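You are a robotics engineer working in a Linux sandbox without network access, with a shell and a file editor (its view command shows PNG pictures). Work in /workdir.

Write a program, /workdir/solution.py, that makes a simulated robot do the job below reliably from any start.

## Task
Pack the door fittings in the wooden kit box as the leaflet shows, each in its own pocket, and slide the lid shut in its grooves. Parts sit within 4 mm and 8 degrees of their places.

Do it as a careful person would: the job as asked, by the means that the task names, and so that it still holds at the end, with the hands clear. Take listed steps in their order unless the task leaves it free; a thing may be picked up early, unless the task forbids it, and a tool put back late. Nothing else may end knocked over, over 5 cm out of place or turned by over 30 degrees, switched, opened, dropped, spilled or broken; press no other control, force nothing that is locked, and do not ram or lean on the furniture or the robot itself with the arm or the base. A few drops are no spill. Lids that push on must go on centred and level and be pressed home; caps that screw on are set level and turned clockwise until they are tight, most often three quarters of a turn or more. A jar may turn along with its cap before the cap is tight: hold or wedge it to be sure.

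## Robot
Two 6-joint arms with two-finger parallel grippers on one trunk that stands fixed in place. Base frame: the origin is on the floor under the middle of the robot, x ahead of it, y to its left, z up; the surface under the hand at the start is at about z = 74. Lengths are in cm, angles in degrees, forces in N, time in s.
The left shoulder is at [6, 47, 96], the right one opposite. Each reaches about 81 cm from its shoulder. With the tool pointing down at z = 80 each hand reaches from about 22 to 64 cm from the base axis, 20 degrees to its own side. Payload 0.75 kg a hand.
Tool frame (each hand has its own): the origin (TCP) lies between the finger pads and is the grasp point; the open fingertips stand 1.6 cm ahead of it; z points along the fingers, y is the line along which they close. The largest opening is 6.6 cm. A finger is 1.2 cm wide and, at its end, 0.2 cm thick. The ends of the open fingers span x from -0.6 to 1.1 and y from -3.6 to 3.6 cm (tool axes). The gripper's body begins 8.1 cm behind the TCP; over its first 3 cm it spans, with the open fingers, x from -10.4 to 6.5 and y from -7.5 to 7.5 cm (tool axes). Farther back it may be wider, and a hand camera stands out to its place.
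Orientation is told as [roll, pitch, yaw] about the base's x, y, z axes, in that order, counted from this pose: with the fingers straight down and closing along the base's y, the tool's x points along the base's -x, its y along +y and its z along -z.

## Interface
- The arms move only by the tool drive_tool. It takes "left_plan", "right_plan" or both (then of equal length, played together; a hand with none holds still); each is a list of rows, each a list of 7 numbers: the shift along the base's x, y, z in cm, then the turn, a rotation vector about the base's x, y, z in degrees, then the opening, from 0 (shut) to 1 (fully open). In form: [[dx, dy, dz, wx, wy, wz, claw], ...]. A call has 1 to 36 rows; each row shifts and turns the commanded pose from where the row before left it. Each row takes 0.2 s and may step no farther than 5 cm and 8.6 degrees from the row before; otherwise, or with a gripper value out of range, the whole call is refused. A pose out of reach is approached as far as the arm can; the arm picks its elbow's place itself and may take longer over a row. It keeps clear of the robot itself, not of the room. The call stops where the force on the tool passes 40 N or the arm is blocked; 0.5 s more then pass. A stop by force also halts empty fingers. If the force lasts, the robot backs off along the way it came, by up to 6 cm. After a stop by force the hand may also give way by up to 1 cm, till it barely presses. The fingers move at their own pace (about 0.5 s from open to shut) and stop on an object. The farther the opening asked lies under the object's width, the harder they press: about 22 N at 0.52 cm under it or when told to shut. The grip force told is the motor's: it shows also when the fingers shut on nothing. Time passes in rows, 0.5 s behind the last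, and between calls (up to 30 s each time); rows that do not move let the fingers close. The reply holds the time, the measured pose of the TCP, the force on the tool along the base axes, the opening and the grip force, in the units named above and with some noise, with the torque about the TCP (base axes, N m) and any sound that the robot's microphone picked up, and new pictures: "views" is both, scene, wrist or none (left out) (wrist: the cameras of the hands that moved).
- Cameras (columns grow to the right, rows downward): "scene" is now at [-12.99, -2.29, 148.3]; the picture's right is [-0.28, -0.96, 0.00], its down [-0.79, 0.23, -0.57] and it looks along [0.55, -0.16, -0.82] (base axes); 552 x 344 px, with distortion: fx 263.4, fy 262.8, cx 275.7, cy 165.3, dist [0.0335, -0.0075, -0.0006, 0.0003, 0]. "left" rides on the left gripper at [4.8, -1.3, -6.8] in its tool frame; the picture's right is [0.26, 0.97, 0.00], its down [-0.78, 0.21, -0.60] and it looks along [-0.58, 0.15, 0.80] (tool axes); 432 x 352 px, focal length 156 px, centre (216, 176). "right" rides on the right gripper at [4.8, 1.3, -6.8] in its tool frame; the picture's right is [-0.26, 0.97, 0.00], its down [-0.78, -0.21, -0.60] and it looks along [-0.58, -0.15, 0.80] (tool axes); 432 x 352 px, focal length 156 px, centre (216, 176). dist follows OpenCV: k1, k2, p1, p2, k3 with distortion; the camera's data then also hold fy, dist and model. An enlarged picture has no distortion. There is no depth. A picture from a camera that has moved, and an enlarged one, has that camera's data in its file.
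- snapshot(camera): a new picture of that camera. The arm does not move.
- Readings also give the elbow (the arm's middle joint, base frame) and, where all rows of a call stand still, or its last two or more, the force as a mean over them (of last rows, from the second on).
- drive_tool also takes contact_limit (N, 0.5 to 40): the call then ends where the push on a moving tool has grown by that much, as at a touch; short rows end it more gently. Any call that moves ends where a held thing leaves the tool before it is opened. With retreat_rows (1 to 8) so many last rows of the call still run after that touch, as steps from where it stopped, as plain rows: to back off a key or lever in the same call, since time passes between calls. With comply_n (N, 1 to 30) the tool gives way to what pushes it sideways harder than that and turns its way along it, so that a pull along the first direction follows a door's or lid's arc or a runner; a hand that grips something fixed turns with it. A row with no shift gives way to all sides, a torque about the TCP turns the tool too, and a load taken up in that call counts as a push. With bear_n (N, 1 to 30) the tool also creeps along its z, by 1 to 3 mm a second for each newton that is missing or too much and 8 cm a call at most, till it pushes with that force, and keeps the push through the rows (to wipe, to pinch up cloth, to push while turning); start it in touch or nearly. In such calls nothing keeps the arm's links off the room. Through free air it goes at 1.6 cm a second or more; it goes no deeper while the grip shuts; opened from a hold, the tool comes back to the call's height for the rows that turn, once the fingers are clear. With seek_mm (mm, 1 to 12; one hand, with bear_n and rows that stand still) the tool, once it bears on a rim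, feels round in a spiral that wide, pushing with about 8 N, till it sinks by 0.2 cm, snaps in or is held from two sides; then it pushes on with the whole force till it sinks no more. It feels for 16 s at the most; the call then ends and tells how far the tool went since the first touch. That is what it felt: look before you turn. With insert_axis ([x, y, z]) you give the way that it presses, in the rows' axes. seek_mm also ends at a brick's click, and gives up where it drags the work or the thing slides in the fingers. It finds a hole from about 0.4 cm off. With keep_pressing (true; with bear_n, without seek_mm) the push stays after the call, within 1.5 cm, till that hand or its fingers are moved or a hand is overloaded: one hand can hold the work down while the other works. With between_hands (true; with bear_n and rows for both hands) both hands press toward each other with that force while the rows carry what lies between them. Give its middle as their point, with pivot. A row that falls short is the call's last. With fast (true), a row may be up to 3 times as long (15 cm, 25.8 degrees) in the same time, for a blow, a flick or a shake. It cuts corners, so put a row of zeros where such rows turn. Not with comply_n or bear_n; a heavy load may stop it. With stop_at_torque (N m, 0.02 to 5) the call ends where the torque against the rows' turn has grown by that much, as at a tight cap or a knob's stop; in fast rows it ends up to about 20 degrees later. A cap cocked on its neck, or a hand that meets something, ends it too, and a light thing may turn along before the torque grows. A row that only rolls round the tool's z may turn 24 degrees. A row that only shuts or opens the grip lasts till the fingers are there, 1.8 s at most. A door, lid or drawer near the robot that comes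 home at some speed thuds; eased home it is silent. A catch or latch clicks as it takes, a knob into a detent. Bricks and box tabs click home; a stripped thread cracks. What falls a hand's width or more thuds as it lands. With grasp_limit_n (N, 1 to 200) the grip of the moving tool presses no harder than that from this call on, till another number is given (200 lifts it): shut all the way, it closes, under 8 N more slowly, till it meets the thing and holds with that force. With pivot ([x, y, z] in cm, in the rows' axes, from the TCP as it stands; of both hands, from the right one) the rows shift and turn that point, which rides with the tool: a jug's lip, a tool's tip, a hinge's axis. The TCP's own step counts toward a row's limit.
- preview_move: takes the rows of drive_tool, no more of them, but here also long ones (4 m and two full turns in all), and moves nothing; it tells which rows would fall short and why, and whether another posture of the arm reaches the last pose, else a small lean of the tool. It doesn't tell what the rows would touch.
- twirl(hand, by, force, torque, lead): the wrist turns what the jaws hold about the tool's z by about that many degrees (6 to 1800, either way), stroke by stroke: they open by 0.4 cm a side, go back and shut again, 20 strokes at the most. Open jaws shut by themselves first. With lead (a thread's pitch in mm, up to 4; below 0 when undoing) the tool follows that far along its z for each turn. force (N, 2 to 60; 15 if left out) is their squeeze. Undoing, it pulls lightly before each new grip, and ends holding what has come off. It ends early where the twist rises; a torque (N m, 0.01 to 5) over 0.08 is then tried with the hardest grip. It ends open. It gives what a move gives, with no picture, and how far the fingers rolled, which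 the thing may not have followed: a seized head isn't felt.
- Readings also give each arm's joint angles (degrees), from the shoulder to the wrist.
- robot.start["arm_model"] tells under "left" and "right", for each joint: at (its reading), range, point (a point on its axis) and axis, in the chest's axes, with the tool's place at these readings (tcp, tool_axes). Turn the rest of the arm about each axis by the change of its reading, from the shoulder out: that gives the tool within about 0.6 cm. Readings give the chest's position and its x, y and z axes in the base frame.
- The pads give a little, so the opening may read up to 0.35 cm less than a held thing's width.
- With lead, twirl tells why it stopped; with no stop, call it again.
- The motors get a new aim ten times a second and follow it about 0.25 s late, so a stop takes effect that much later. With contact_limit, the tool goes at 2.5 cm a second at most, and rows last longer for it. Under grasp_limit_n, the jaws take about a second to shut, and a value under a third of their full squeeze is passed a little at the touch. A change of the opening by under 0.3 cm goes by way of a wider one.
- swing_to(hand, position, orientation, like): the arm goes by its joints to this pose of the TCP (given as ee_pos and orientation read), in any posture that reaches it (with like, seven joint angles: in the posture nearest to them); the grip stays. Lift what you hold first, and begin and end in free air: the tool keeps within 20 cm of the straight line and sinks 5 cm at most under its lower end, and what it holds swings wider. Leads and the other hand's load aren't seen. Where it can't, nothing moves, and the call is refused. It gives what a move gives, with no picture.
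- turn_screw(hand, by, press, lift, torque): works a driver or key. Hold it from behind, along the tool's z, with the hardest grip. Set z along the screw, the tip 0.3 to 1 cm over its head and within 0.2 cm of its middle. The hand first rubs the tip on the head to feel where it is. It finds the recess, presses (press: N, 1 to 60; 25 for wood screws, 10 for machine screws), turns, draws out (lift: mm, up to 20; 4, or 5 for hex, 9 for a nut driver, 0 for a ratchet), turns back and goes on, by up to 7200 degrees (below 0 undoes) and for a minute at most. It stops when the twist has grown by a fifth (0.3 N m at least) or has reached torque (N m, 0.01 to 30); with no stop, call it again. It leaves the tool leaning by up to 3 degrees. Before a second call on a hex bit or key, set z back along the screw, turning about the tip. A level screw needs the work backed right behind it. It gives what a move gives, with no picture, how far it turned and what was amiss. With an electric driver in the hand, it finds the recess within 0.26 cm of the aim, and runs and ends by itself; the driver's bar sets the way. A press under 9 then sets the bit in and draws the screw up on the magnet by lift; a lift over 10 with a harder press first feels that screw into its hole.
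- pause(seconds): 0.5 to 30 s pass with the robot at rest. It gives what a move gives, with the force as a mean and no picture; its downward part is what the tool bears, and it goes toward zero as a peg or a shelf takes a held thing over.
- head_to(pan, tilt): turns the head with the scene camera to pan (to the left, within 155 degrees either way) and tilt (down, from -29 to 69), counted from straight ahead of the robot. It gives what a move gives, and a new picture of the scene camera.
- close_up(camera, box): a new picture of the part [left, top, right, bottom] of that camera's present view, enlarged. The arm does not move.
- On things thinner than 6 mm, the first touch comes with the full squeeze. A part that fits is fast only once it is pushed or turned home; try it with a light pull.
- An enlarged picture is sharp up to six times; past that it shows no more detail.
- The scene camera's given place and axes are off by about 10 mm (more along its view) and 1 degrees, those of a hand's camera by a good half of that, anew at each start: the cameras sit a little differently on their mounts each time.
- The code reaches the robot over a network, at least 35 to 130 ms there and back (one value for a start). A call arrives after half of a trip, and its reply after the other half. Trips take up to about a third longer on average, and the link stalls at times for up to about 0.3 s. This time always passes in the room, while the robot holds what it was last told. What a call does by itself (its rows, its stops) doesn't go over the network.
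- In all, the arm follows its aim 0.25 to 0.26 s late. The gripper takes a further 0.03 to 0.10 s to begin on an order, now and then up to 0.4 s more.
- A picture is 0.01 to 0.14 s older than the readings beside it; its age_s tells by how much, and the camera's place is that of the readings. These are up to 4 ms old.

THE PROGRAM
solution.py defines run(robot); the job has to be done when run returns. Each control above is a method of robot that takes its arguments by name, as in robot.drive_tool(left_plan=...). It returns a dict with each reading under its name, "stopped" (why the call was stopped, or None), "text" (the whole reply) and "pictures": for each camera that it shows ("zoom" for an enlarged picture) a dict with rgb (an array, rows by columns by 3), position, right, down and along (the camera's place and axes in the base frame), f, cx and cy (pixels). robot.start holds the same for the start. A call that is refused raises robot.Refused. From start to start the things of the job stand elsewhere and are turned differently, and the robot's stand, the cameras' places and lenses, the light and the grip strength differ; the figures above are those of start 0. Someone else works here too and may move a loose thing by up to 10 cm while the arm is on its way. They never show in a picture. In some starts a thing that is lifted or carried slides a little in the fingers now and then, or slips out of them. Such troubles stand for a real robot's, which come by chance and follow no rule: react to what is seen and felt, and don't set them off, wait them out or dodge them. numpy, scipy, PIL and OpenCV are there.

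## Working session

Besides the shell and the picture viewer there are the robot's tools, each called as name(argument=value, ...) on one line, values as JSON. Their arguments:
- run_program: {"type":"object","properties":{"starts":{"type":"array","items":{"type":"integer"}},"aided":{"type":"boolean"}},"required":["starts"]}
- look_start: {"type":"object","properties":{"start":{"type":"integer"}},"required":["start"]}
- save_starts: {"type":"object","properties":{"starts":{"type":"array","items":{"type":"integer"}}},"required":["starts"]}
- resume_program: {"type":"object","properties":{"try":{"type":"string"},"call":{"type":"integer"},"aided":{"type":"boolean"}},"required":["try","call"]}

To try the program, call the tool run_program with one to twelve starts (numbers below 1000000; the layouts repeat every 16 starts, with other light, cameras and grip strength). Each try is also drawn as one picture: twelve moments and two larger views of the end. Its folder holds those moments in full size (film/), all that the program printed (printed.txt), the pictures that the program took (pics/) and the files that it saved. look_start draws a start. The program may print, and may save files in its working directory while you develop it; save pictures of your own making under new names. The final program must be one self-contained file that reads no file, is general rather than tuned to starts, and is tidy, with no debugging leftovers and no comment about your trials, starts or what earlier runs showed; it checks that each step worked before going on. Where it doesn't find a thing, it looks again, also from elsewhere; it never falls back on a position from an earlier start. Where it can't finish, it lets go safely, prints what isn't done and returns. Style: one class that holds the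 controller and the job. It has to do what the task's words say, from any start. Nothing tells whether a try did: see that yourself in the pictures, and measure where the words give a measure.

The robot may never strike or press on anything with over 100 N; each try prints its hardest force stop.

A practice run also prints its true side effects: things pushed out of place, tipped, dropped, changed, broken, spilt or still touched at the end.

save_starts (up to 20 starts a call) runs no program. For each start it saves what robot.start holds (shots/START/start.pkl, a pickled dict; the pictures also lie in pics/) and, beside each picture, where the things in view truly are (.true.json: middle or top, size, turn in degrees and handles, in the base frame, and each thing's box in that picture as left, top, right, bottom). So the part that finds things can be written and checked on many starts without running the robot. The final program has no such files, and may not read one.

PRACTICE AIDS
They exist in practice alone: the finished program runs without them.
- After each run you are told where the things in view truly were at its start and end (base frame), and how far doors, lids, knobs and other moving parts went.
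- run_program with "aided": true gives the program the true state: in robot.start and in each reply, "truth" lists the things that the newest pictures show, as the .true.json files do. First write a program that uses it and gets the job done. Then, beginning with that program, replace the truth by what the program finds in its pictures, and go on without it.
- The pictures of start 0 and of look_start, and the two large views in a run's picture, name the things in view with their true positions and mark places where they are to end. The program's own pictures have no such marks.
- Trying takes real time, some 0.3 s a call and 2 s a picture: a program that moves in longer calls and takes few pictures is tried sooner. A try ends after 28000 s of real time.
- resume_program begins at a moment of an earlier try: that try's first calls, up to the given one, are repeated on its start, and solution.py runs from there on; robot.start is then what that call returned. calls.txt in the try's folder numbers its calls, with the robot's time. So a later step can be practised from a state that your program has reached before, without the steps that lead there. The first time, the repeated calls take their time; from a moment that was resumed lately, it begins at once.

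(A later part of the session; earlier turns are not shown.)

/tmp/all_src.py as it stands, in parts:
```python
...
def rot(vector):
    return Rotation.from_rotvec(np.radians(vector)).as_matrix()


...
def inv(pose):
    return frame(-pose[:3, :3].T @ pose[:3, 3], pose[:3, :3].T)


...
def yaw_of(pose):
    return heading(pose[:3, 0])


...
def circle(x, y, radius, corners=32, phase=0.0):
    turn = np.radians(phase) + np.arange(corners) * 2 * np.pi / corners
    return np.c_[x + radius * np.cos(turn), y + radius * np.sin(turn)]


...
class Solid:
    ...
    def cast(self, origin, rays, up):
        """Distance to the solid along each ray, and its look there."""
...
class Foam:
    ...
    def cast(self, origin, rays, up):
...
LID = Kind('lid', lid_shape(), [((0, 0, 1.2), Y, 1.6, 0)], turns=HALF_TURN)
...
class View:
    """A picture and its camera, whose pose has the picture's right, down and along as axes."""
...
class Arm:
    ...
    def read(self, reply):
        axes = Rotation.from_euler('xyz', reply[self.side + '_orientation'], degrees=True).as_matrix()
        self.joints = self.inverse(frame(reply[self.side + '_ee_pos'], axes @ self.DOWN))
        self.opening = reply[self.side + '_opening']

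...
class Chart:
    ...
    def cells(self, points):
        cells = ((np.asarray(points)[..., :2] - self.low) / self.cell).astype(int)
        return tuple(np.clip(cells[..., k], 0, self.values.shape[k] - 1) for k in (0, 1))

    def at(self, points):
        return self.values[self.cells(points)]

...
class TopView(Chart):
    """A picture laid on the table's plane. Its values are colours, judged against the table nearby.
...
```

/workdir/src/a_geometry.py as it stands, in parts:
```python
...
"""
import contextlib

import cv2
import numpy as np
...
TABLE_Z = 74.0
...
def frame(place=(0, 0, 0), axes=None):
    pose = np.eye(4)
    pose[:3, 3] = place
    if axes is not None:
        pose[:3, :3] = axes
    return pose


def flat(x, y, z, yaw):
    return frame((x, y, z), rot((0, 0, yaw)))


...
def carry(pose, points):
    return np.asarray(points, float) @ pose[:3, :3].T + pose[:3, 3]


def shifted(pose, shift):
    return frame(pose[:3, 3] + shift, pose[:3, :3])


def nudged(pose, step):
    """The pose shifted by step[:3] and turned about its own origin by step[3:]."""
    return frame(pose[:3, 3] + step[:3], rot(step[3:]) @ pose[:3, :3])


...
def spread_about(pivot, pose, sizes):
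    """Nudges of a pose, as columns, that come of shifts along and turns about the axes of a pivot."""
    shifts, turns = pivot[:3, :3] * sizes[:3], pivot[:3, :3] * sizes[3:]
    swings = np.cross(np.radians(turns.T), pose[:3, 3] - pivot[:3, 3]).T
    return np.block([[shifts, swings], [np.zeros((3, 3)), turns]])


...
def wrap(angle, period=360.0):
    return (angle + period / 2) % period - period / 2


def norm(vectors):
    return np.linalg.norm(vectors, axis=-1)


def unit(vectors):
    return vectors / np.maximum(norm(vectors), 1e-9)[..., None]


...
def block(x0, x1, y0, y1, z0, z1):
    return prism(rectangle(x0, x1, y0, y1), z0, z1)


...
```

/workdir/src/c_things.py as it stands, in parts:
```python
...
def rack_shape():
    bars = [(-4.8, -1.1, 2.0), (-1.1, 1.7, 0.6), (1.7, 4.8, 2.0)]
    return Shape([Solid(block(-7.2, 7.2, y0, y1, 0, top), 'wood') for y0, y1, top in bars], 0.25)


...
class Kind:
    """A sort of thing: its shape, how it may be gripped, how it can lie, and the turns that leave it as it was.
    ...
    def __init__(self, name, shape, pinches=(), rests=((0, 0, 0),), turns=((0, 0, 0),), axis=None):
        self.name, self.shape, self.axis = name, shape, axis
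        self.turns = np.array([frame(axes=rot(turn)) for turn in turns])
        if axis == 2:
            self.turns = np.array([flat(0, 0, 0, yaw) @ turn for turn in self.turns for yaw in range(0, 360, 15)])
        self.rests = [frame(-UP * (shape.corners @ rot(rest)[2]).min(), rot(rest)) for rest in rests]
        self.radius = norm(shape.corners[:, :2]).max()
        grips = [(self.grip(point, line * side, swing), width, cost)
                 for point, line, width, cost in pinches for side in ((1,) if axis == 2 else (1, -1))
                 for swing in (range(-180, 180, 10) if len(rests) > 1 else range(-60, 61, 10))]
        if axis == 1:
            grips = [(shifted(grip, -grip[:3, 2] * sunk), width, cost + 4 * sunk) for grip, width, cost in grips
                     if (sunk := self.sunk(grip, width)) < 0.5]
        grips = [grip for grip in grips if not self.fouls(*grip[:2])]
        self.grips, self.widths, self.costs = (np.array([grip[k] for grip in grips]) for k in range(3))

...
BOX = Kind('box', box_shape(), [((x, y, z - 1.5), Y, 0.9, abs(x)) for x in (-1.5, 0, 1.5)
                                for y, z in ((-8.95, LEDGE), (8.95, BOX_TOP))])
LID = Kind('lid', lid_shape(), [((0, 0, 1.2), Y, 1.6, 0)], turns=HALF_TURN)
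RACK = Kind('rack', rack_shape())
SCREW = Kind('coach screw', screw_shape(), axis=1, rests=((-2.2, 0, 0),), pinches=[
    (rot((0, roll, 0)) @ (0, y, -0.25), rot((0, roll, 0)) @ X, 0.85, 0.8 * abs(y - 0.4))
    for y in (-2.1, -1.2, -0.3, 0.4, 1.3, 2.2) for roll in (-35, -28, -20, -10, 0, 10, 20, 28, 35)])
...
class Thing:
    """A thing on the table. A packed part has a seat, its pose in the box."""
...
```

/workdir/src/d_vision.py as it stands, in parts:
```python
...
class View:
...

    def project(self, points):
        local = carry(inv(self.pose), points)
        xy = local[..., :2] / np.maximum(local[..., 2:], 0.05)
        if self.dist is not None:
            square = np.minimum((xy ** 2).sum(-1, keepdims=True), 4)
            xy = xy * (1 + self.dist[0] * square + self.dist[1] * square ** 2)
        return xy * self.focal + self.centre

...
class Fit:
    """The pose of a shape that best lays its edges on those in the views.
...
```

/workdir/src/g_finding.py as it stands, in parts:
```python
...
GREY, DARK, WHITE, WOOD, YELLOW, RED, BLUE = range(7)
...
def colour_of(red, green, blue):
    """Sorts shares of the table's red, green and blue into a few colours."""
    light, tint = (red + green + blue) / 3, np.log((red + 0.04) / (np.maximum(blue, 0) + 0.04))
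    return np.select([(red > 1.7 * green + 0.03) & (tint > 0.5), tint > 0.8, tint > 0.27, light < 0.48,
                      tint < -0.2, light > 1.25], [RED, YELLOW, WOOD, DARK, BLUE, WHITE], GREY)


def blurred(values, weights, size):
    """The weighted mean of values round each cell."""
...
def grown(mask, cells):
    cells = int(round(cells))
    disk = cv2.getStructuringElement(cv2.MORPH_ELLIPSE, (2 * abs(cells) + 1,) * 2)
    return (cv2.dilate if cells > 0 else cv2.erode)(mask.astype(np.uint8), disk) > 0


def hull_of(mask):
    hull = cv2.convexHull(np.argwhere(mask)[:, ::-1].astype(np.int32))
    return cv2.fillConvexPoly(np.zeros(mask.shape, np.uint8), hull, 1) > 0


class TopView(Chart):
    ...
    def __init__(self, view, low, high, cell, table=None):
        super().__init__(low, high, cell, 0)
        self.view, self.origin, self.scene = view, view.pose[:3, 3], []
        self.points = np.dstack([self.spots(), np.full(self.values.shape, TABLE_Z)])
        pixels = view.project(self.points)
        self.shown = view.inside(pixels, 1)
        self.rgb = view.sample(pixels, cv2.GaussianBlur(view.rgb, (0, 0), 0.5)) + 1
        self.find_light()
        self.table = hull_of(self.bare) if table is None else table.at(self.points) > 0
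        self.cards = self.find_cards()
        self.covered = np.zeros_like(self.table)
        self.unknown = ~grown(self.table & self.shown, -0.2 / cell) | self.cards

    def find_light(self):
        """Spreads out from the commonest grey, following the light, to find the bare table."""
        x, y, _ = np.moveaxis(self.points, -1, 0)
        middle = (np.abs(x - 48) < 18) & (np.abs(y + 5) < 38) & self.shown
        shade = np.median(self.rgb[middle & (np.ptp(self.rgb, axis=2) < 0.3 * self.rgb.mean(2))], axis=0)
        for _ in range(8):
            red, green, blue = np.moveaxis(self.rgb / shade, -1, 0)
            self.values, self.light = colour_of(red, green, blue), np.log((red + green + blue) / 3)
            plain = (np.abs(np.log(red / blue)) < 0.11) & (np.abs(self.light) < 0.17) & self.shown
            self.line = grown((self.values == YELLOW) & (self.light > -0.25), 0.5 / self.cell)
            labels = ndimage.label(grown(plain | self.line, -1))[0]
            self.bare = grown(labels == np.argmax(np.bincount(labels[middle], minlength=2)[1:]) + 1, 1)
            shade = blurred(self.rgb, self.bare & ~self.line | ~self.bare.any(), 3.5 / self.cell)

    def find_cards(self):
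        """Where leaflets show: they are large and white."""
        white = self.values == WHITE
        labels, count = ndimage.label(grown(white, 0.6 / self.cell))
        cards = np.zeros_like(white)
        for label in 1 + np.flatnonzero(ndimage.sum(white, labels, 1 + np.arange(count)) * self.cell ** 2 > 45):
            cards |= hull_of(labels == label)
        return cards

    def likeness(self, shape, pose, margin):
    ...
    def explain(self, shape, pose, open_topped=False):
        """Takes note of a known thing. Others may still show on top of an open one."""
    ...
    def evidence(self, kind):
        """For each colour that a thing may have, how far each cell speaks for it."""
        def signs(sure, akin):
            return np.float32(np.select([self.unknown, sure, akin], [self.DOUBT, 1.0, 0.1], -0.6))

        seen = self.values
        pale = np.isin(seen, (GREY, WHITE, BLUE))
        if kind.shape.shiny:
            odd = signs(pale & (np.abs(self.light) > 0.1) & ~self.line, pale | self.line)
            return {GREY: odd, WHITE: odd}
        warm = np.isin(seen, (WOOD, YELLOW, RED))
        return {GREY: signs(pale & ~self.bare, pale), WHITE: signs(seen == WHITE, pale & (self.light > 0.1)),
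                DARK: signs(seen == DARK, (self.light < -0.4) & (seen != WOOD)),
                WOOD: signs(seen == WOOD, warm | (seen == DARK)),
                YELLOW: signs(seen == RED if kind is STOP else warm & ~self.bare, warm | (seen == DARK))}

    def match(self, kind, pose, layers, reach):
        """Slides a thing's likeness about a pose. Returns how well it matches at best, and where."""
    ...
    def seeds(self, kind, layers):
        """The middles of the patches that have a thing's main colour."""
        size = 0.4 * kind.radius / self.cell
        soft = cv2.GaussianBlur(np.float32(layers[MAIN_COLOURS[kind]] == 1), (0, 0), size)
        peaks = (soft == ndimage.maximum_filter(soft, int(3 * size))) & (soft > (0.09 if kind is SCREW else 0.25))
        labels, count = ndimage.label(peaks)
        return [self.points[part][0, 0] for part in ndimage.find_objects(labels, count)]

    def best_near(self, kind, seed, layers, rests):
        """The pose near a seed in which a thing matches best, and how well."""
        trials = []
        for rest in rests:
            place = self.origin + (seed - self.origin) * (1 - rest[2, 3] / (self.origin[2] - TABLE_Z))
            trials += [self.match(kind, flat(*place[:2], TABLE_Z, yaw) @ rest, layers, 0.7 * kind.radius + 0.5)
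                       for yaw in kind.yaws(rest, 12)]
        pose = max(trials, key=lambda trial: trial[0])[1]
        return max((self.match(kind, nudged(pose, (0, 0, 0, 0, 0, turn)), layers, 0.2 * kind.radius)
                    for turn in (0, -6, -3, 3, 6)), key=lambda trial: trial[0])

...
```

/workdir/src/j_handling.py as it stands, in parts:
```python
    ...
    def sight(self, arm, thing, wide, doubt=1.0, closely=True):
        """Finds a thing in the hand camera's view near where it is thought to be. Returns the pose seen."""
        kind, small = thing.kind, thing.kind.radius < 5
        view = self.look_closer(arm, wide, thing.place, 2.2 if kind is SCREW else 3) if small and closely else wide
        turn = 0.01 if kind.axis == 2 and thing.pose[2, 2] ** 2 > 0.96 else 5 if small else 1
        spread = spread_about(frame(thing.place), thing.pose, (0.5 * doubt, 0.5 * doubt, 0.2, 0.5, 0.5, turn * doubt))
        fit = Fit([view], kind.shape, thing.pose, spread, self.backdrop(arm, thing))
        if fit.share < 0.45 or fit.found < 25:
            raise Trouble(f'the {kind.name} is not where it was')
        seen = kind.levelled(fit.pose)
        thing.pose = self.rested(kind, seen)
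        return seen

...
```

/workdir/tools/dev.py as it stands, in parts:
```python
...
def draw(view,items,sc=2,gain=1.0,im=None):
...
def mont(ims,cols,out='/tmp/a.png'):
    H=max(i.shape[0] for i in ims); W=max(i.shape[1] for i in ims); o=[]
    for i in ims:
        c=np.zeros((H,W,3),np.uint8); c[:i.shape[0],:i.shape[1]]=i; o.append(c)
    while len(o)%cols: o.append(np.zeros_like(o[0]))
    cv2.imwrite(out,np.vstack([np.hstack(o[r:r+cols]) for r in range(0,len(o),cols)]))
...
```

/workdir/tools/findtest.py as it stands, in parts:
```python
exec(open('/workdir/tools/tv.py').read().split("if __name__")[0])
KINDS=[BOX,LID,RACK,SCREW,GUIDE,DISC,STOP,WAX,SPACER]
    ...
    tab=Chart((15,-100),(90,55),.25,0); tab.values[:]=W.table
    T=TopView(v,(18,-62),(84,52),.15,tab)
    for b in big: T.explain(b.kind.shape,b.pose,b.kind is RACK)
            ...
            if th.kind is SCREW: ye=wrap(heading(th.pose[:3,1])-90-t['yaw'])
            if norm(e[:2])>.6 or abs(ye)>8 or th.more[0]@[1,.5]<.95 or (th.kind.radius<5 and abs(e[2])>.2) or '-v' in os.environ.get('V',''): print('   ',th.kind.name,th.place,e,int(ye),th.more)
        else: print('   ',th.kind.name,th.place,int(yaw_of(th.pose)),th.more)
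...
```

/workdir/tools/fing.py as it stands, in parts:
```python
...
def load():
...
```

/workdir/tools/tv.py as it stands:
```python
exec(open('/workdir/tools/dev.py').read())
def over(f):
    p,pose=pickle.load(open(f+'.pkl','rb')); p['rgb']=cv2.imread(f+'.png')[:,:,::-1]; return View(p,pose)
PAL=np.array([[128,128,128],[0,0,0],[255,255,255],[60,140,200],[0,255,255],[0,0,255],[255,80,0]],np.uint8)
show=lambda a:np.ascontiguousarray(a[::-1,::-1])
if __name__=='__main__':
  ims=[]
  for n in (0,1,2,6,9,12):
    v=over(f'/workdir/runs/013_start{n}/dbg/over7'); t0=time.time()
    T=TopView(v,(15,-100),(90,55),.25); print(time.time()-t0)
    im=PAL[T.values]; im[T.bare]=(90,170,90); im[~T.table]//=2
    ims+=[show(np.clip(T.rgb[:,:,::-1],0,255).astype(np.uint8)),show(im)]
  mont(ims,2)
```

View /tmp/a.png

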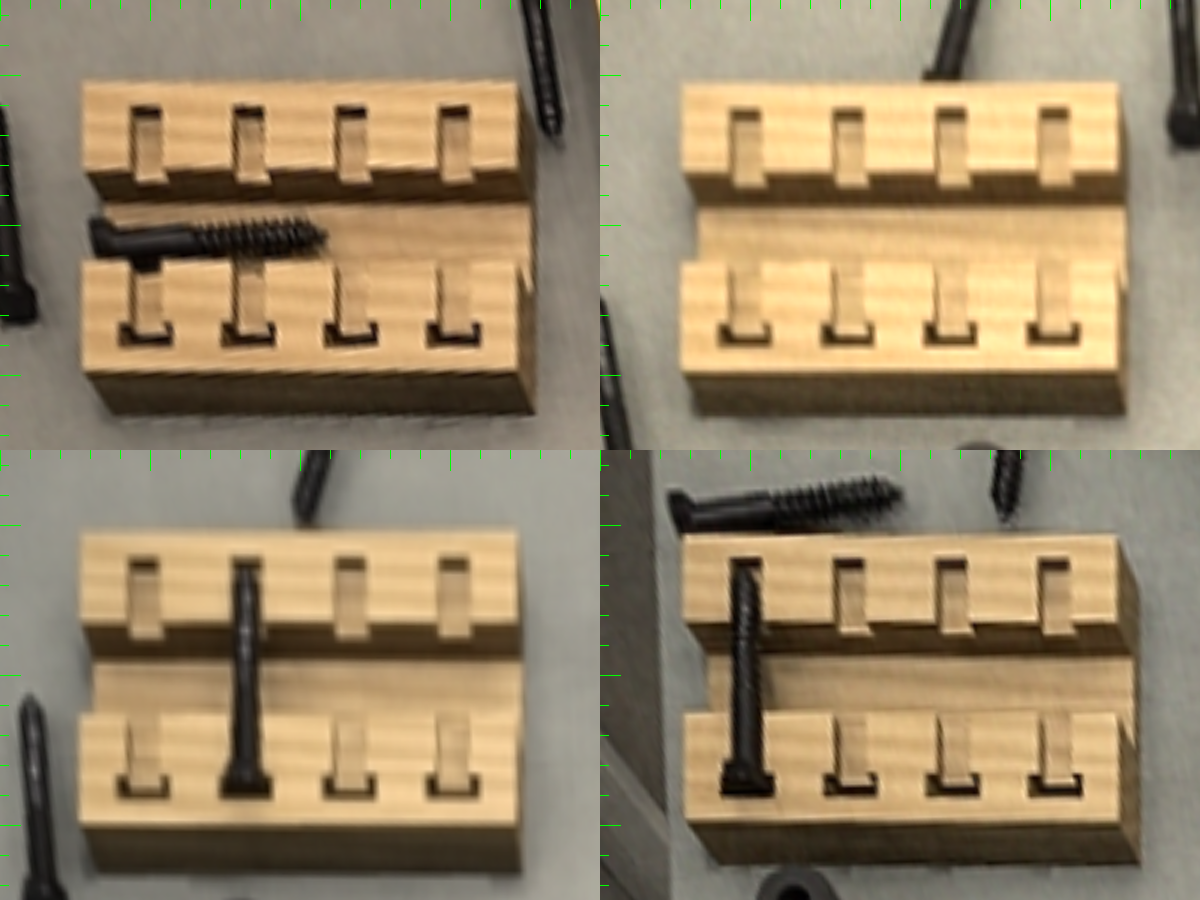

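```bash
cd /workdir; python3 - <<'EOF'
p='/workdir/src/c_things.py'; s=open(p).read()
s=s.replace("bars = [(-4.8, -1.1, 2.0), (-1.1, 1.7, 0.6), (1.7, 4.8, 2.0)]","bars = [(-4.85, -1.2, 2.0), (-1.2, 1.8, 0.6), (1.8, 4.8, 2.0)]").replace("block(-7.2, 7.2, y0, y1, 0, top)","block(-7.3, 7.3, y0, y1, 0, top)").replace("Kind('rack'","Kind('screw rest'")
open(p,'w').write(s)
p='/workdir/src/a_geometry.py'; s=open(p).read()
s=s.replace("import contextlib\n","import contextlib\nimport copy\n")
open(p,'w').write(s)
p='/workdir/src/d_vision.py'; s=open(p).read()
s=s.replace('''    def project(self, points):''','''    def around(self, points, margin=25):
        """The part of the view that shows some points."""
        pixels, part = self.project(points), copy.copy(self)
        low = np.clip(pixels.min(0) - margin, 0, self.size - 8).astype(int)
        high = np.clip(pixels.max(0) + margin, low + 8, self.size).astype(int)
        part.rgb, part.channels = (image[low[1]:high[1], low[0]:high[0]] for image in (self.rgb, self.channels))
        part.centre, part.size = self.centre - low, high - low
        return part

    def project(self, points):''')
open(p,'w').write(s)
p='/workdir/src/g_finding.py'; s=open(p).read()
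s=s.replace("""            self.line = grown((self.values == YELLOW) & (self.light > -0.25), 0.5 / self.cell)
""","""            yellow = grown((self.values == YELLOW) & (self.light > -0.25), 0.5 / self.cell)
            self.line = patches(yellow, 14 / self.cell ** 2)
""")
s=s.replace('''        white = self.values == WHITE
        labels, count = ndimage.label(grown(white, 0.6 / self.cell))
        cards = np.zeros_like(white)
        for label in 1 + np.flatnonzero(ndimage.sum(white, labels, 1 + np.arange(count)) * self.cell ** 2 > 45):
            cards |= hull_of(labels == label)
        return cards
''','''        white = grown((self.values == WHITE) & self.table, 0.3 / self.cell)
        labels, count = ndimage.label(patches(white, 55 / self.cell ** 2))
        return np.any([labels < 0] + [hull_of(labels == label + 1) for label in range(count)], axis=0)
''')
s=s.replace('''def hull_of(mask):''','''def patches(mask, least):
    """The connected parts of a mask that have at least a number of cells."""
    labels = ndimage.label(mask)[0]
    return mask & (np.bincount(labels.ravel()) >= least)[labels]


def hull_of(mask):''')
s=s.replace('''        warm = np.isin(seen, (WOOD, YELLOW, RED))
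''','''        warm, dark = np.isin(seen, (WOOD, YELLOW, RED)), seen == DARK
        broad = grown(grown(grown((self.light < -0.5) & ~warm & ~self.unknown, 1), -(
            1.4 if kind is SCREW else 3.0) / self.cell), 3.3 / self.cell)
''').replace("DARK: signs(seen == DARK, (self.light < -0.4) & (seen != WOOD)),","DARK: signs(dark & ~broad, (self.light < -0.4) & (seen != WOOD) & ~broad),").replace("warm | (seen == DARK)","warm | dark")
a=s.index("    def best_near"); 
s=s[:a]+'''    def likely_poses(self, kind, seed, layers, rest):
        """The pose near a seed in which a thing matches best, and the best that faces the other way."""
        place = self.origin + (seed - self.origin) * (1 - rest[2, 3] / (self.origin[2] - TABLE_Z))
        yaws = np.array(kind.yaws(rest, 15))
        trials = [self.match(kind, flat(*place[:2], TABLE_Z, yaw) @ rest, layers, 0.7 * kind.radius + 0.5)
                  for yaw in yaws]
        scores = np.array([score for score, _ in trials])
        opposite = np.abs(wrap(yaws - yaws[scores.argmax()])) > 140
        return [max((self.match(kind, nudged(trials[best][1], (0, 0, 0, 0, 0, turn)), layers, 0.2 * kind.radius)
                     for turn in (0, -7, -3.5, 3.5, 7)), key=lambda trial: trial[0])
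                for best in {scores.argmax(), (scores + 0.2 * opposite).argmax()} if scores[best] > 0.25]

    def supported(self, kind, pose):
        """A pose found on the table, slid along the line of sight till it lies in view on the known things."""
        bases = [(shape, place) for shape, place in self.scene if shape in (BOX.shape, RACK.shape)]
        ray = (self.origin - pose[:3, 3]) / (self.origin[2] - pose[2, 3])
        for rise in (0, 0.6, 2.0):
            points = carry(shifted(pose, rise * ray), np.vstack([k * kind.shape.corners[::3] for k in (0.3, 0.7)]))
            tops = np.max([0 * points[:, 0]] + [piece.tops(place, points[:, :2]) for shape, place in bases
                                                for piece in shape.pieces], 0)
            hidden = cast(bases, self.origin, unit(points - self.origin))[0] < norm(points - self.origin)
            if np.percentile(tops, 75) < TABLE_Z + rise + 0.2 and hidden.mean() < 0.75:
                return shifted(pose, ray * (1.5 if kind is SCREW and rise == 2.0 else rise))
        return pose

    def fitted(self, kind, pose):
        """The pose corrected by the edges in the picture, and the share of these that was found."""
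        turn = 0.01 if len(kind.yaws(pose, 15)) == 1 else 5
        sizes = (0.25, 0.25, 0.01, 0.01, 0.01, turn) if kind.small else (0.6, 0.6, 0.01, 0.01, 0.01, 2)
        pose = self.supported(kind, pose) if kind.small else pose
        near = [(shape, place) for shape, place in self.scene if norm(place[:3, 3] - pose[:3, 3]) < 26]
        fit = Fit([self.view.around(carry(pose, kind.shape.corners))], kind.shape, pose,
                  spread_about(frame(pose[:3, 3]), pose, sizes), near)
        return fit.pose, fit.share

    def find(self, kind, count=1, any_way_up=False):
        """Up to a number of things of a kind, the clearest first."""
        found, trials = [], {}
        while len(found) < count:
            layers = self.evidence(kind)
            seeds = [tuple(seed) for seed in self.seeds(kind, layers)]
            for seed in set(seeds) - trials.keys():
                fits = [(score, *self.fitted(kind, pose)) for rest in kind.rests[:None if any_way_up else 1]
                        for score, pose in self.likely_poses(kind, np.array(seed), layers, rest)]
                trials[seed] = [(score + 0.6 * share, pose, score, share) for score, pose, share in fits]
            merit, pose, *more = max((trial for seed in seeds for trial in trials[seed]),
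                              key=lambda trial: trial[0], default=(0, None))
            self.debug = sorted([tuple(np.round(t[2:],2).tolist()) for s in seeds for t in trials[s] if t[0]<merit], key=lambda t:-t[0]-.6*t[1])[:1]
            if merit < 0.75:
                self.debug = merit, pose
                break
            found.append(Thing(kind, pose)); found[-1].more = np.round(more,2), self.debug
            self.explain(kind.shape, pose, kind is RACK)
            trials = {seed: trial for seed, trial in trials.items() if norm(seed - pose[:3, 3]) > 3 * kind.radius}
        return found
'''
open(p,'w').write(s)
p='/workdir/src/c_things.py'; s=open(p).read()
s=s.replace("        self.radius = norm(shape.corners[:, :2]).max()\n","        self.radius = norm(shape.corners[:, :2]).max()\n        self.small = self.radius < 5\n")
open(p,'w').write(s)
p='/workdir/src/j_handling.py'; s=open(p).read()
s=s.replace("thing.kind.radius < 5","thing.kind.small")
open(p,'w').write(s)
EOF
sed -i 's/th.more\[0\]@\[1,.5\]<.95/th.more[0]@[1,.6]<1.0/' tools/findtest.py
(python3 tools/findtest.py 4 7 5 11 > /tmp/o2 2>&1; cp /tmp/a.png /tmp/b.png) & sleep 1; python3 tools/findtest.py 0 1 2 6 9 12; wait; cat /tmp/o2
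```

```text
0 big [('lid', (array([0.98, 0.81]), [(0.54, 0.28)]))] 3.2
4 big [('lid', (array([0.94, 0.85]), [(0.91, 0.19)])), ('box', (array([0.81, 0.78]), [(0.63, 0.31)]))] 4.3
  time 19.7 boxfit 0.97
    screw rest [53.45 22.61 74.  ] -89 (array([0.88, 0.91]), [(0.86, 0.7)])
7 big [('lid', (array([0.97, 0.55]), [(0.71, 0.18)])), ('box', (array([0.75, 0.64]), [(0.72, 0.11)]))] 5.4
  time 26.1 boxfit 0.97
    screw rest [53.18 32.62 74.  ] -89 (array([0.9 , 0.87]), [(0.89, 0.67)])
5 big [('lid', (array([0.91, 0.58]), [(0.87, 0.21)])), ('box', (array([0.76, 0.55]), [(0.58, 0.29)]))] 5.3
  time 21.2 boxfit 0.96
    screw rest [49.56 21.97 74.  ] -76 (array([0.92, 0.92]), [(0.92, 0.71)])
11 big [('lid', (array([0.98, 0.97]), [(0.61, 0.23)]))] 3.0
Traceback (most recent call last):
  File "/workdir/tools/findtest.py", line 13, in <module>
    b=big[1].pose; fit=Fit([v],BOX.shape,b,spread_about(v.pose,b,(1,1,1.5,1,1,1)))
      ~~~^^^
IndexError: list index out of rangeTraceback (most recent call last):
  File "/workdir/tools/findtest.py", line 13, in <module>
    b=big[1].pose; fit=Fit([v],BOX.shape,b,spread_about(v.pose,b,(1,1,1.5,1,1,1)))
      ~~~^^^
IndexError: list index out of range
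```

```bash
cd /workdir; cat > /tmp/t.py <<'EOF'
exec(open('/workdir/tools/tv.py').read().split("if __name__")[0])
ims=[]
for f in ('013_start0','012_start11'):
    v=over(f'/workdir/runs/{f}/dbg/over7'); W=TopView(v,(15,-100),(90,55),.25); W.find(LID); L=W.evidence(BOX); S=W.seeds(BOX,L); print(S)
    for s in S: print([(round(float(a),2),p[:2,3],int(yaw_of(p)),W.fitted(BOX,p)[1]) for a,p in W.likely_poses(BOX,s,L,BOX.rests[0])])
    im=PAL[W.values]; im[W.bare]=(90,170,90); im[W.unknown]=im[W.unknown]//2+60; ims.append(show(im))
mont(ims,2)
EOF
python3 /tmp/t.py
```

```text
[array([55.62, 19.62, 74.  ]), array([ 76.12, -12.88,  74.  ])]
[(0.35, array([66.38, 35.88]), 119, 0.043333333333333335), (0.35, array([66.38, 35.88]), -59, 0.04777777777777778)]
[(0.39, array([81.12, -3.62]), -86, 0.16555555555555557), (0.41, array([81.38, -4.62]), 93, 0.11555555555555555)]
[array([ 53.88, -99.88,  74.  ]), array([57.12, 29.12, 74.  ])]
[(0.38, array([ 58.12, -97.12]), 0, 0.10777777777777778), (0.3, array([ 58.12, -97.12]), 180, 0.10333333333333333)]
[(0.35, array([68.88, 45.38]), -66, 0.03222222222222222), (0.33, array([68.38, 38.62]), 89, 0.11222222222222222)]
```

View /tmp/a.png

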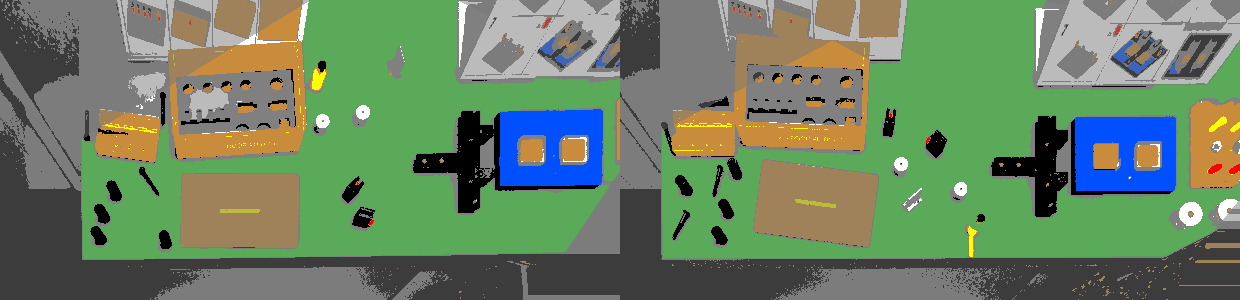

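```bash
cd /workdir; python3 - <<'EOF'
p='/workdir/src/g_finding.py'; s=open(p).read()
a=s.index("        self.find_light()"); b=s.index("    def find_cards")
s=s[:a]+'''        self.table = None if table is None else table.at(self.points) > 0
        self.find_table()
        self.cards = self.find_cards()
        self.covered = np.zeros_like(self.table)
        self.unknown = ~grown(self.table & self.shown, -0.2 / cell) | self.cards

    def find_table(self):
        """Spreads out from the commonest grey, following the light, to find the bare table."""
        x, y, _ = np.moveaxis(self.points, -1, 0)
        middle, given = (np.abs(x - 48) < 18) & (np.abs(y + 5) < 38) & self.shown, self.table is not None
        shade = np.median(self.rgb[middle & (np.ptp(self.rgb, axis=2) < 0.3 * self.rgb.mean(2))], axis=0)
        for _ in range(8):
            red, green, blue = np.moveaxis(self.rgb / shade, -1, 0)
            self.values, self.light = colour_of(red, green, blue), np.log((red + green + blue) / 3)
            plain = (np.abs(np.log(red / blue)) < 0.11) & (np.abs(self.light) < 0.17) & self.shown
            yellow = (self.values == YELLOW) & (self.light > -0.25)
            self.line = grown(yellow & grown(yellow.sum(0, keepdims=True) * self.cell > 9, 2), 0.5 / self.cell)
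            core = grown(plain | self.line, -1)
            labels = ndimage.label(core)[0]
            self.bare = grown(labels == np.argmax(np.bincount(labels[middle], minlength=2)[1:]) + 1, 1)
            self.table = self.table if given else self.squared(self.bare)
            self.plain = grown(patches(core & self.table, 8 / self.cell ** 2), 1)
            shade = blurred(self.rgb, self.plain & ~self.line, 3.5 / self.cell)

    def squared(self, mask):
        """The smallest rectangle round a mask that stands nearly square to the robot."""
        turns = [rot((0, 0, yaw))[:2, :2] for yaw in np.arange(-8, 8.1, 0.25)]
        corners = self.low + self.cell * (cv2.convexHull(np.argwhere(mask).astype(np.int32))[:, 0] + 0.5)
        turn = min(turns, key=lambda turn: (corners @ turn)[:, 1].max() * 50 - (corners @ turn)[:, 0].min() * 100
                   + 100 * turn[1, 0] * -5 + 50 * turn[1, 0] * 50)
        spots, corners = self.spots() @ turn, corners @ turn
        return ((spots >= corners.min(0)) & (spots <= corners.max(0))).all(-1)

'''+s[b:]
s=s.replace('''        """The middles of the patches that have a thing's main colour."""
''','''        """The middles of the patches that have a small thing's main colour. A large one is sought all over."""
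        if not kind.small:
            return [(50.0, y, TABLE_Z) for y in (-25.0, 20.0)]
''').replace("layers, 0.7 * kind.radius + 0.5)","layers,\n                             0.7 * kind.radius + 0.5 if kind.small else 25)")
open(p,'w').write(s)
EOF
python3 - <<'EOF'
p='/workdir/src/g_finding.py'; s=open(p).read()
a=s.index("    def squared"); b=s.index("    def find_cards")
s=s[:a]+'''    def squared(self, mask):
        """All behind the front edge of a mask and right of its left edge, the two being square to each other."""
        corners = self.low + self.cell * (cv2.convexHull(np.argwhere(mask).astype(np.int32))[:, 0] + 0.5)
        turns = np.array([rot((0, 0, yaw))[:2, :2] for yaw in np.arange(-10, 10.1, 0.2)])
        turn = turns[((corners - (30, -10)) @ turns)[..., 0].min(1).argmax()]
        spots, corners = self.spots() @ turn, corners @ turn
        return (spots[..., 0] >= corners[:, 0].min()) & (spots[..., 1] <= corners[:, 1].max())

'''+s[b:]
open(p,'w').write(s)
EOF
(python3 tools/findtest.py 4 7 5 11 > /tmp/o2 2>&1; cp /tmp/a.png /tmp/b.png) & sleep 1; python3 tools/findtest.py 0 1 2 6 9 12; wait; cat /tmp/o2
```

```text
0 big [('lid', (array([0.98, 0.81]), [])), ('box', (array([0.85, 0.65]), [(0.82, 0.65)]))] 5.8
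  time 29.2 boxfit 0.97
    screw rest [54.03 21.87 74.  ] -98 (array([0.84, 0.84]), [(0.84, 0.62)])
1 big [('lid', (array([0.93, 0.86]), [])), ('box', (array([0.78, 0.8 ]), [(0.77, 0.8)]))] 4.6
  time 25.2 boxfit 0.97
    screw rest [53.29 22.59 74.  ] -89 (array([0.9 , 0.86]), [(0.9, 0.64)])
2 big [('lid', (array([0.96, 0.66]), [(0.35, 0.18)])), ('box', (array([0.76, 0.55]), [(0.42, 0.3)]))] 6.7
  time 28.9 boxfit 0.96
    screw rest [58.36 17.6  74.  ] -89 (array([0.87, 0.9 ]), [(0.87, 0.69)])
6 big [('lid', (array([0.93, 0.65]), [])), ('box', (array([0.83, 0.5 ]), [(0.83, 0.5)]))] 5.6
  time 32.1 boxfit 0.95
    screw rest [48.14 27.54 74.  ] -89 (array([0.93, 0.84]), [(0.9, 0.59)])
    coach screw [ 21.73 -55.54  74.59] [ -5.77 -76.64  -0.01] 9 (array([0.52, 0.46]), [(0.52, 0.4)])
9 big [('lid', (array([0.97, 0.94]), [(0.72, 0.96)])), ('box', (array([0.85, 0.96]), []))] 4.0
  time 30.4 boxfit 0.97
    screw rest [52.91 34.93 74.  ] -92 (array([0.88, 0.83]), [(0.88, 0.64)])
    coach screw [ 40.34 -61.37  74.59] [ -1.86 -87.07  -0.01] 43 (array([0.91, 0.63]), [(0.79, 0.81)])
12 big [('lid', (array([0.97, 0.67]), [(0.63, 0.44)])), ('box', (array([0.87, 0.64]), [(0.49, 0.3)]))] 5.7
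  time 24.3 boxfit 0.93
    screw rest [58.69 18.44 74.  ] -73 (array([0.91, 0.88]), [(0.91, 0.67)])
4 big [('lid', (array([0.96, 0.84]), [])), ('box', (array([0.82, 0.77]), [(0.79, 0.77)]))] 5.0
  time 24.3 boxfit 0.97
    screw rest [53.45 22.61 74.  ] -89 (array([0.89, 0.91]), [(0.88, 0.69)])
7 big [('lid', (array([0.93, 0.55]), [])), ('box', (array([0.74, 0.64]), [(0.59, 0.28)]))] 7.2
  time 32.3 boxfit 0.97
    screw rest [53.18 32.62 74.  ] -89 (array([0.92, 0.88]), [(0.92, 0.67)])
5 big [('lid', (array([0.92, 0.58]), [])), ('box', (array([0.75, 0.57]), [(0.76, 0.55)]))] 6.7
  time 29.3 boxfit 0.96
    screw rest [49.56 21.97 74.  ] -76 (array([0.92, 0.92]), [(0.92, 0.71)])
11 big [('lid', (array([0.97, 0.97]), [(0.48, 0.28)])), ('box', (array([0.77, 0.85]), [(0.52, 0.29)]))] 5.0
  time 31.2 boxfit 0.95
    screw rest [54.96 32.89 74.  ] -90 (array([0.89, 0.86]), [(0.89, 0.66)])
    coach screw [ 39.84 -61.08  74.59] [ -3.36 -90.98  -0.01] -75 (array([0.95, 0.68]), [(0.8, 0.85)])
```

```bash
cd /workdir; python3 - <<'EOF'
p='/workdir/src/g_finding.py'; s=open(p).read()
a=s.index("        broad = grown("); b=s.index("        return {GREY: signs(pale")
s=s[:a]+'''        size = (1.4 if kind is SCREW else 3.0) / self.cell
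        broad = grown(grown(grown((self.light < -0.5) & ~warm & ~self.covered, 1), -size), size + 1)
'''+s[b:]
s=s.replace("return [self.points[part][0, 0] for part in ndimage.find_objects(labels, count)]","""seeds = [self.points[part][0, 0] for part in ndimage.find_objects(labels, count)]
        return [seed for seed in seeds if seed[1] > self.low[1] + 10]""")
open(p,'w').write(s)
EOF
sed -i 's/(18,-62)/(18,-68)/' tools/findtest.py
python3 -m cProfile -s tottime tools/findtest.py 6 9 11 | head -50 | cut -c1-150
```

```text
6 big [('lid', (array([0.93, 0.65]), [])), ('box', (array([0.83, 0.5 ]), [(0.83, 0.5)]))] 5.6
  MISSING coach screw (np.float32(0.7057576), array([[-0.75, -0.66, -0.03, 51.24],
       [ 0.66, -0.75, -0.03, 31.99],
       [-0.  , -0.04,  1.  , 76.09],
       [ 0.  ,  0.  ,  0.  ,  1.  ]]))
  time 24.3 boxfit 0.95
    screw rest [48.14 27.54 74.  ] -89 (array([0.93, 0.84]), [(0.9, 0.59)])
    wall spacer [32.2  36.2  75.91] [-0.3  -0.2   0.01] 0 (array([0.34, 0.92]), [(0.57, 0.2)])
9 big [('lid', (array([0.97, 0.94]), [(0.72, 0.96)])), ('box', (array([0.85, 0.96]), []))] 3.8
  time 25.5 boxfit 0.97
    screw rest [52.91 34.93 74.  ] -92 (array([0.88, 0.83]), [(0.88, 0.64)])
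11 big [('lid', (array([0.97, 0.97]), [(0.48, 0.28)])), ('box', (array([0.77, 0.85]), [(0.52, 0.29)]))] 4.3
  time 24.0 boxfit 0.95
    screw rest [54.96 32.89 74.  ] -90 (array([0.89, 0.86]), [(0.89, 0.66)])
         5878836 function calls (5848869 primitive calls) in 77.084 seconds

   Ordered by: internal time

   ncalls  tottime  percall  cumtime  percall filename:lineno(function)
   168472   11.185    0.000   11.185    0.000 {method 'reduce' of 'numpy.ufunc' objects}
    13049    9.657    0.001    9.657    0.001 {matchTemplate}
    33928    9.253    0.000   19.350    0.001 all_src.py:151(cast)
      683    6.489    0.010   13.490    0.020 all_src.py:565(scores)
     4695    3.014    0.001   33.752    0.007 all_src.py:1077(match)
     6430    2.446    0.000   27.508    0.004 all_src.py:236(cast)
     2980    2.263    0.001    4.817    0.002 all_src.py:556(agreement)
     1956    2.172    0.001    2.626    0.001 all_src.py:196(floor_at)
     1136    2.163    0.002    5.131    0.005 all_src.py:205(cast)
     7583    2.055    0.000    2.055    0.000 {remap}
    30108    1.067    0.000    1.067    0.000 {method 'argmax' of 'numpy.ndarray' objects}
    10549    0.901    0.000    0.901    0.000 {dilate}
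     2297    0.899    0.000    2.184    0.001 all_src.py:572(search)
    55646    0.827    0.000    0.978    0.000 _methods.py:98(_clip)
      698    0.813    0.001    0.818    0.001 _shape_base_impl.py:676(dstack)
      878    0.799    0.001    0.799    0.001 {GaussianBlur}
    23376    0.773    0.000    0.810    0.000 numeric.py:910(outer)
    69026    0.684    0.000    0.708    0.000 all_src.py:45(carry)
      683    0.647    0.001    2.606    0.004 all_src.py:515(slopes)
     4760    0.614    0.000   20.112    0.004 all_src.py:1035(likeness)
     1366    0.597    0.000    0.648    0.000 _function_base_impl.py:994(gradient)
    34109    0.593    0.000    0.593    0.000 all_src.py:21(rot)
     4832    0.581    0.000    1.147    0.000 all_src.py:949(colour_of)
     5105    0.563    0.000    0.823    0.000 _function_base_impl.py:804(select)
    25805    0.527    0.000    1.102    0.000 all_src.py:488(project)
    50610    0.473    0.000    0.473    0.000 {method 'astype' of 'numpy.ndarray' objects}
      321    0.449    0.001   13.993    0.044 all_src.py:636(refine)
     1334    0.413    0.000   11.076    0.008 all_src.py:526(__init__)
     8988    0.398    0.000    1.339    0.000 all_src.py:25(rotvec)
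       72    0.375    0.005    0.584    0.008 all_src.py:956(blurred)
    28080    0.369    0.000    0.869    0.000 _linalg.py:2623(norm)
```

View /tmp/a.png

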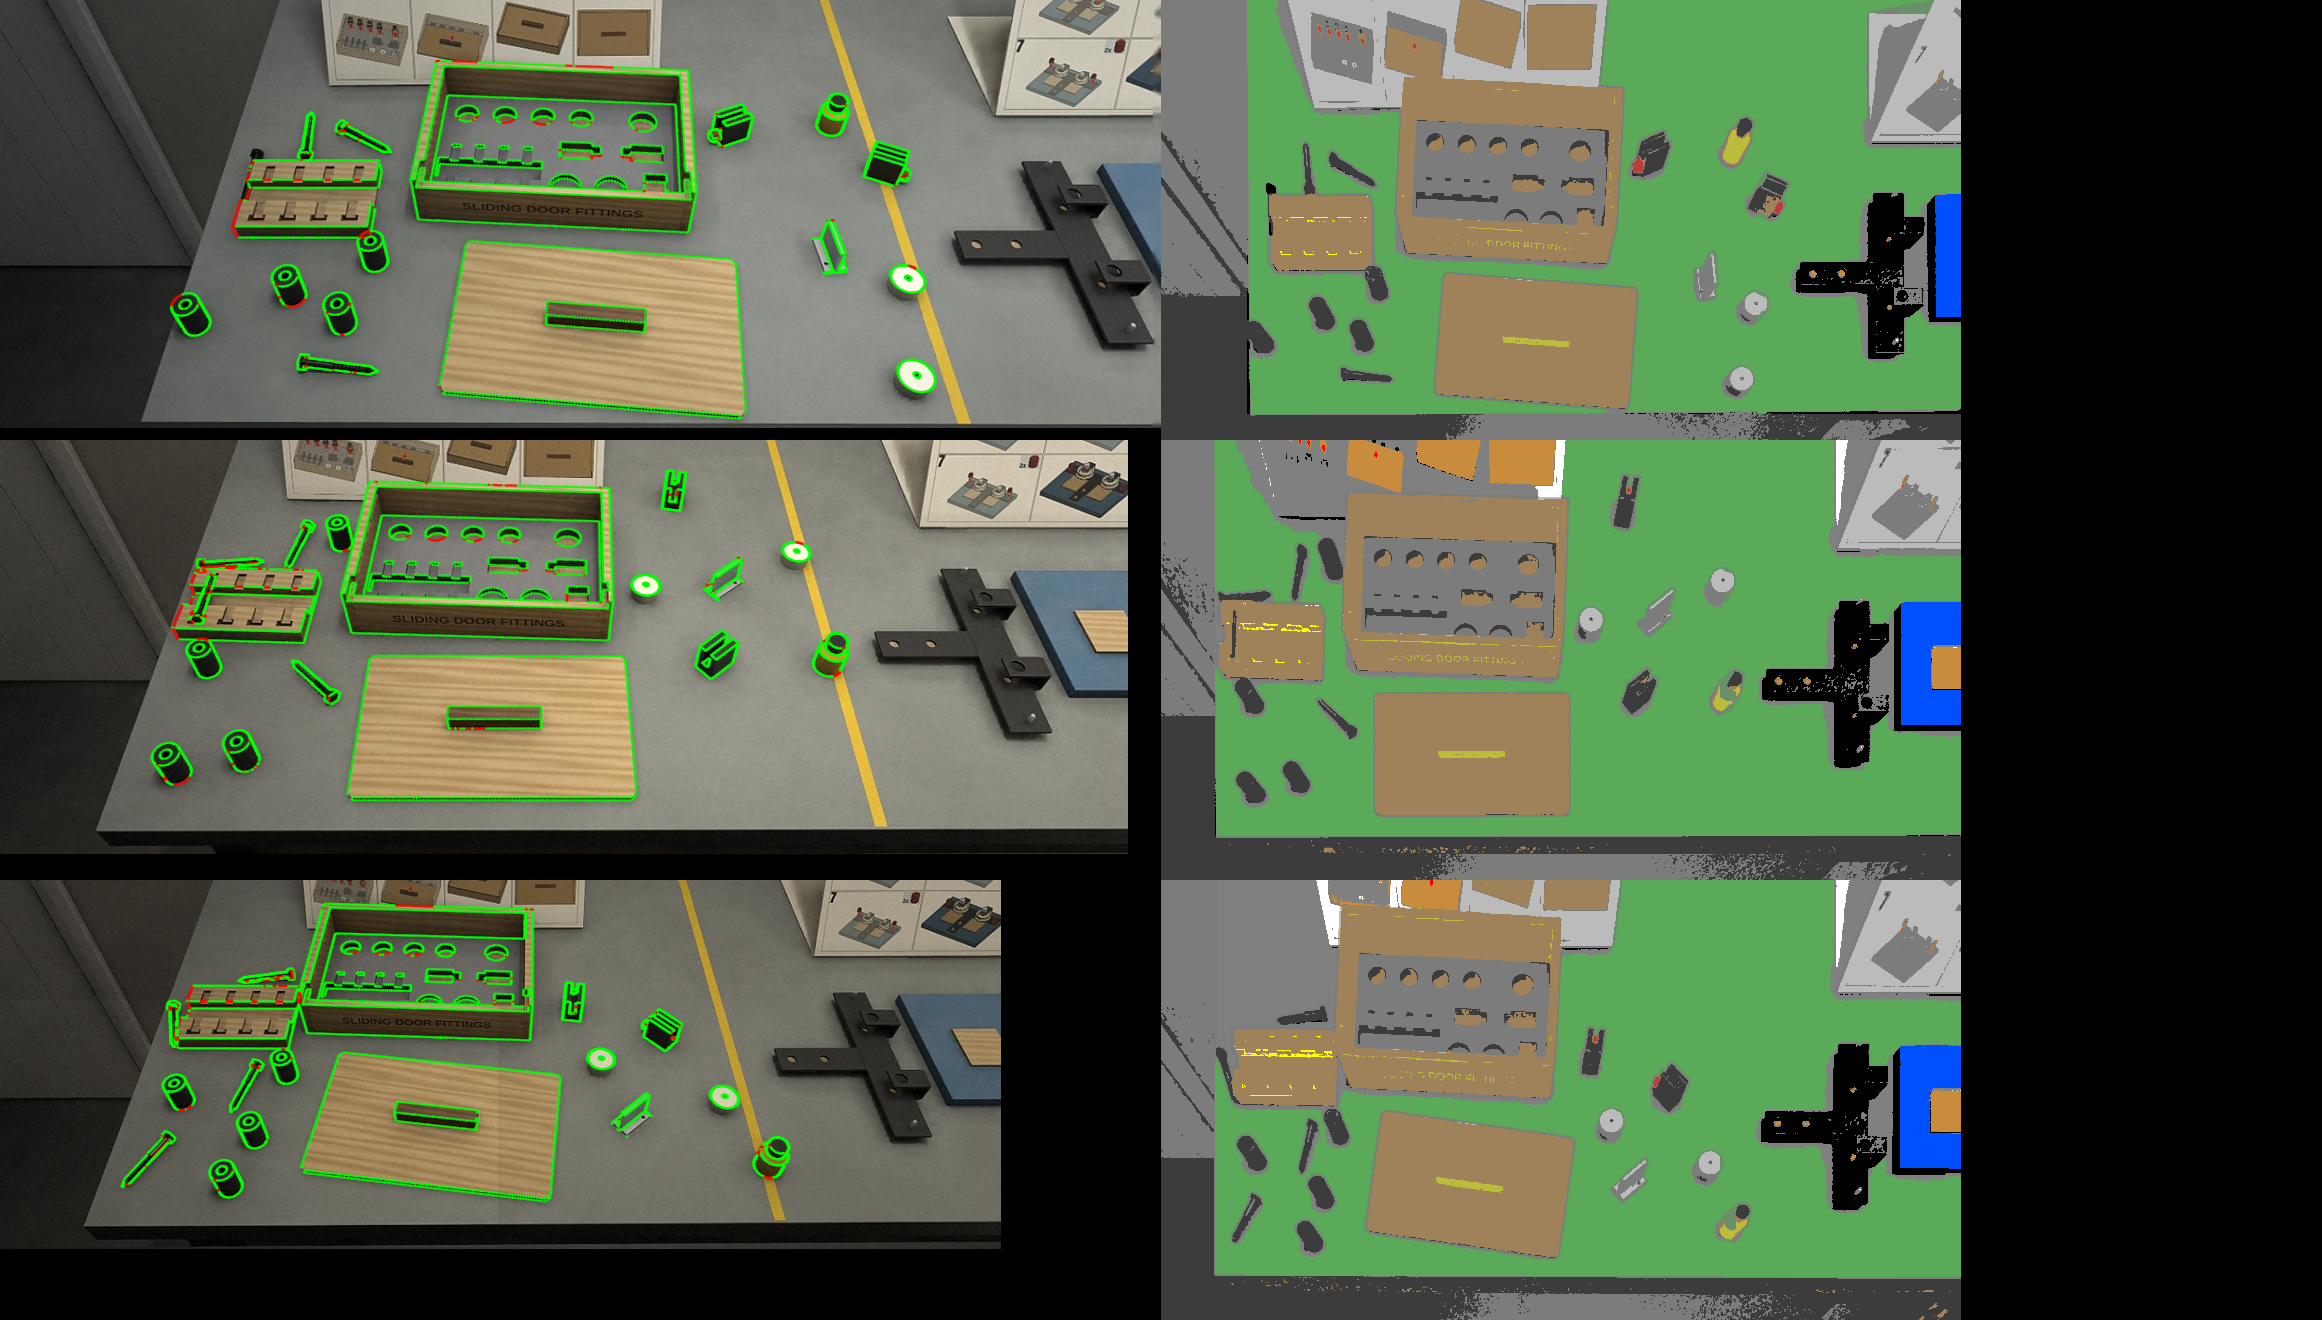

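```bash
cd /workdir; ls runs/012_start5/film | head -20; python3 -c "
import cv2,glob
f=sorted(glob.glob('runs/012_start5/film/*.png')); print(cv2.imread(f[0]).shape, cv2.imread('runs/012_start5/film.png').shape)
import numpy as np
im=[cv2.imread(x) for x in (f[2],f[-1])]
h=max(i.shape[0] for i in im)
cv2.imwrite('/tmp/a.png',np.hstack([cv2.copyMakeBorder((255*(i/255)**.7).astype('uint8'),0,h-i.shape[0],0,0,0) for i in im]))"; python3 -c "
import pickle
s=pickle.load(open('/workdir/shots/0/start.pkl','rb')); print(s['arm_model']['right']['range'], s['arm_model']['right']['at'])"
```

```text
00_0s.png
01_10s.png
02_25s.png
03_33s.png
04_45s.png
05_58s.png
06_77s.png
07_92s.png
08_109s.png
09_116s.png
10_134s.png
11_141s.png
(400, 640, 3) (1000, 1280, 3)
[[-175.0, 175.0], [-104.0, 70.0], [0.0, 0.0], [2.0, 178.0], [-175.0, 175.0], [-105.0, 126.0], [-175.0, 175.0]] [59.73, 8.95, 0.0, 76.62, 0.03, 95.13, 59.62]
```

View /tmp/a.png

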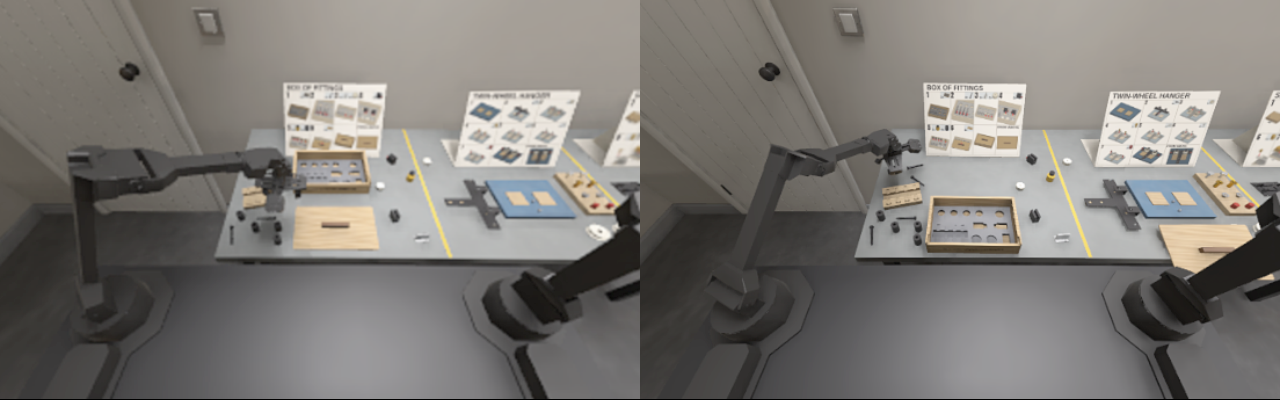

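```bash
cd /workdir; cat > /tmp/t.py <<'EOF'
exec(open('/workdir/tools/tv.py').read().split("if __name__")[0])
ims=[]
fs=sorted(glob.glob('runs/012_start5/dbg/*_box.pkl'))
for f in (fs[2],fs[3],fs[4],fs[10]):
    views,n,guess,sp,others,pose=pickle.load(open(f,'rb')); v=View(*views[0])
    v.pose=guess@inv(pose)@v.pose
    im=draw(v,[],1.4,2.0)
    for (x,z),c in (((16.3,83.3),(0,255,0)),((20.8,74),(0,0,255)),((18.5,78.7),(255,0,0))):
        P=np.c_[np.full(41,x),np.arange(-40,41,2),np.full(41,z)]
        for p in v.project(P)[carry(inv(v.pose),P)[:,2]>1]: cv2.circle(im,(int(p[0]*1.4),int(p[1]*1.4)),2,c,-1)
    ims.append(im)
mont(ims,2)
EOF
python3 /tmp/t.py
```

```text
(no output)
```

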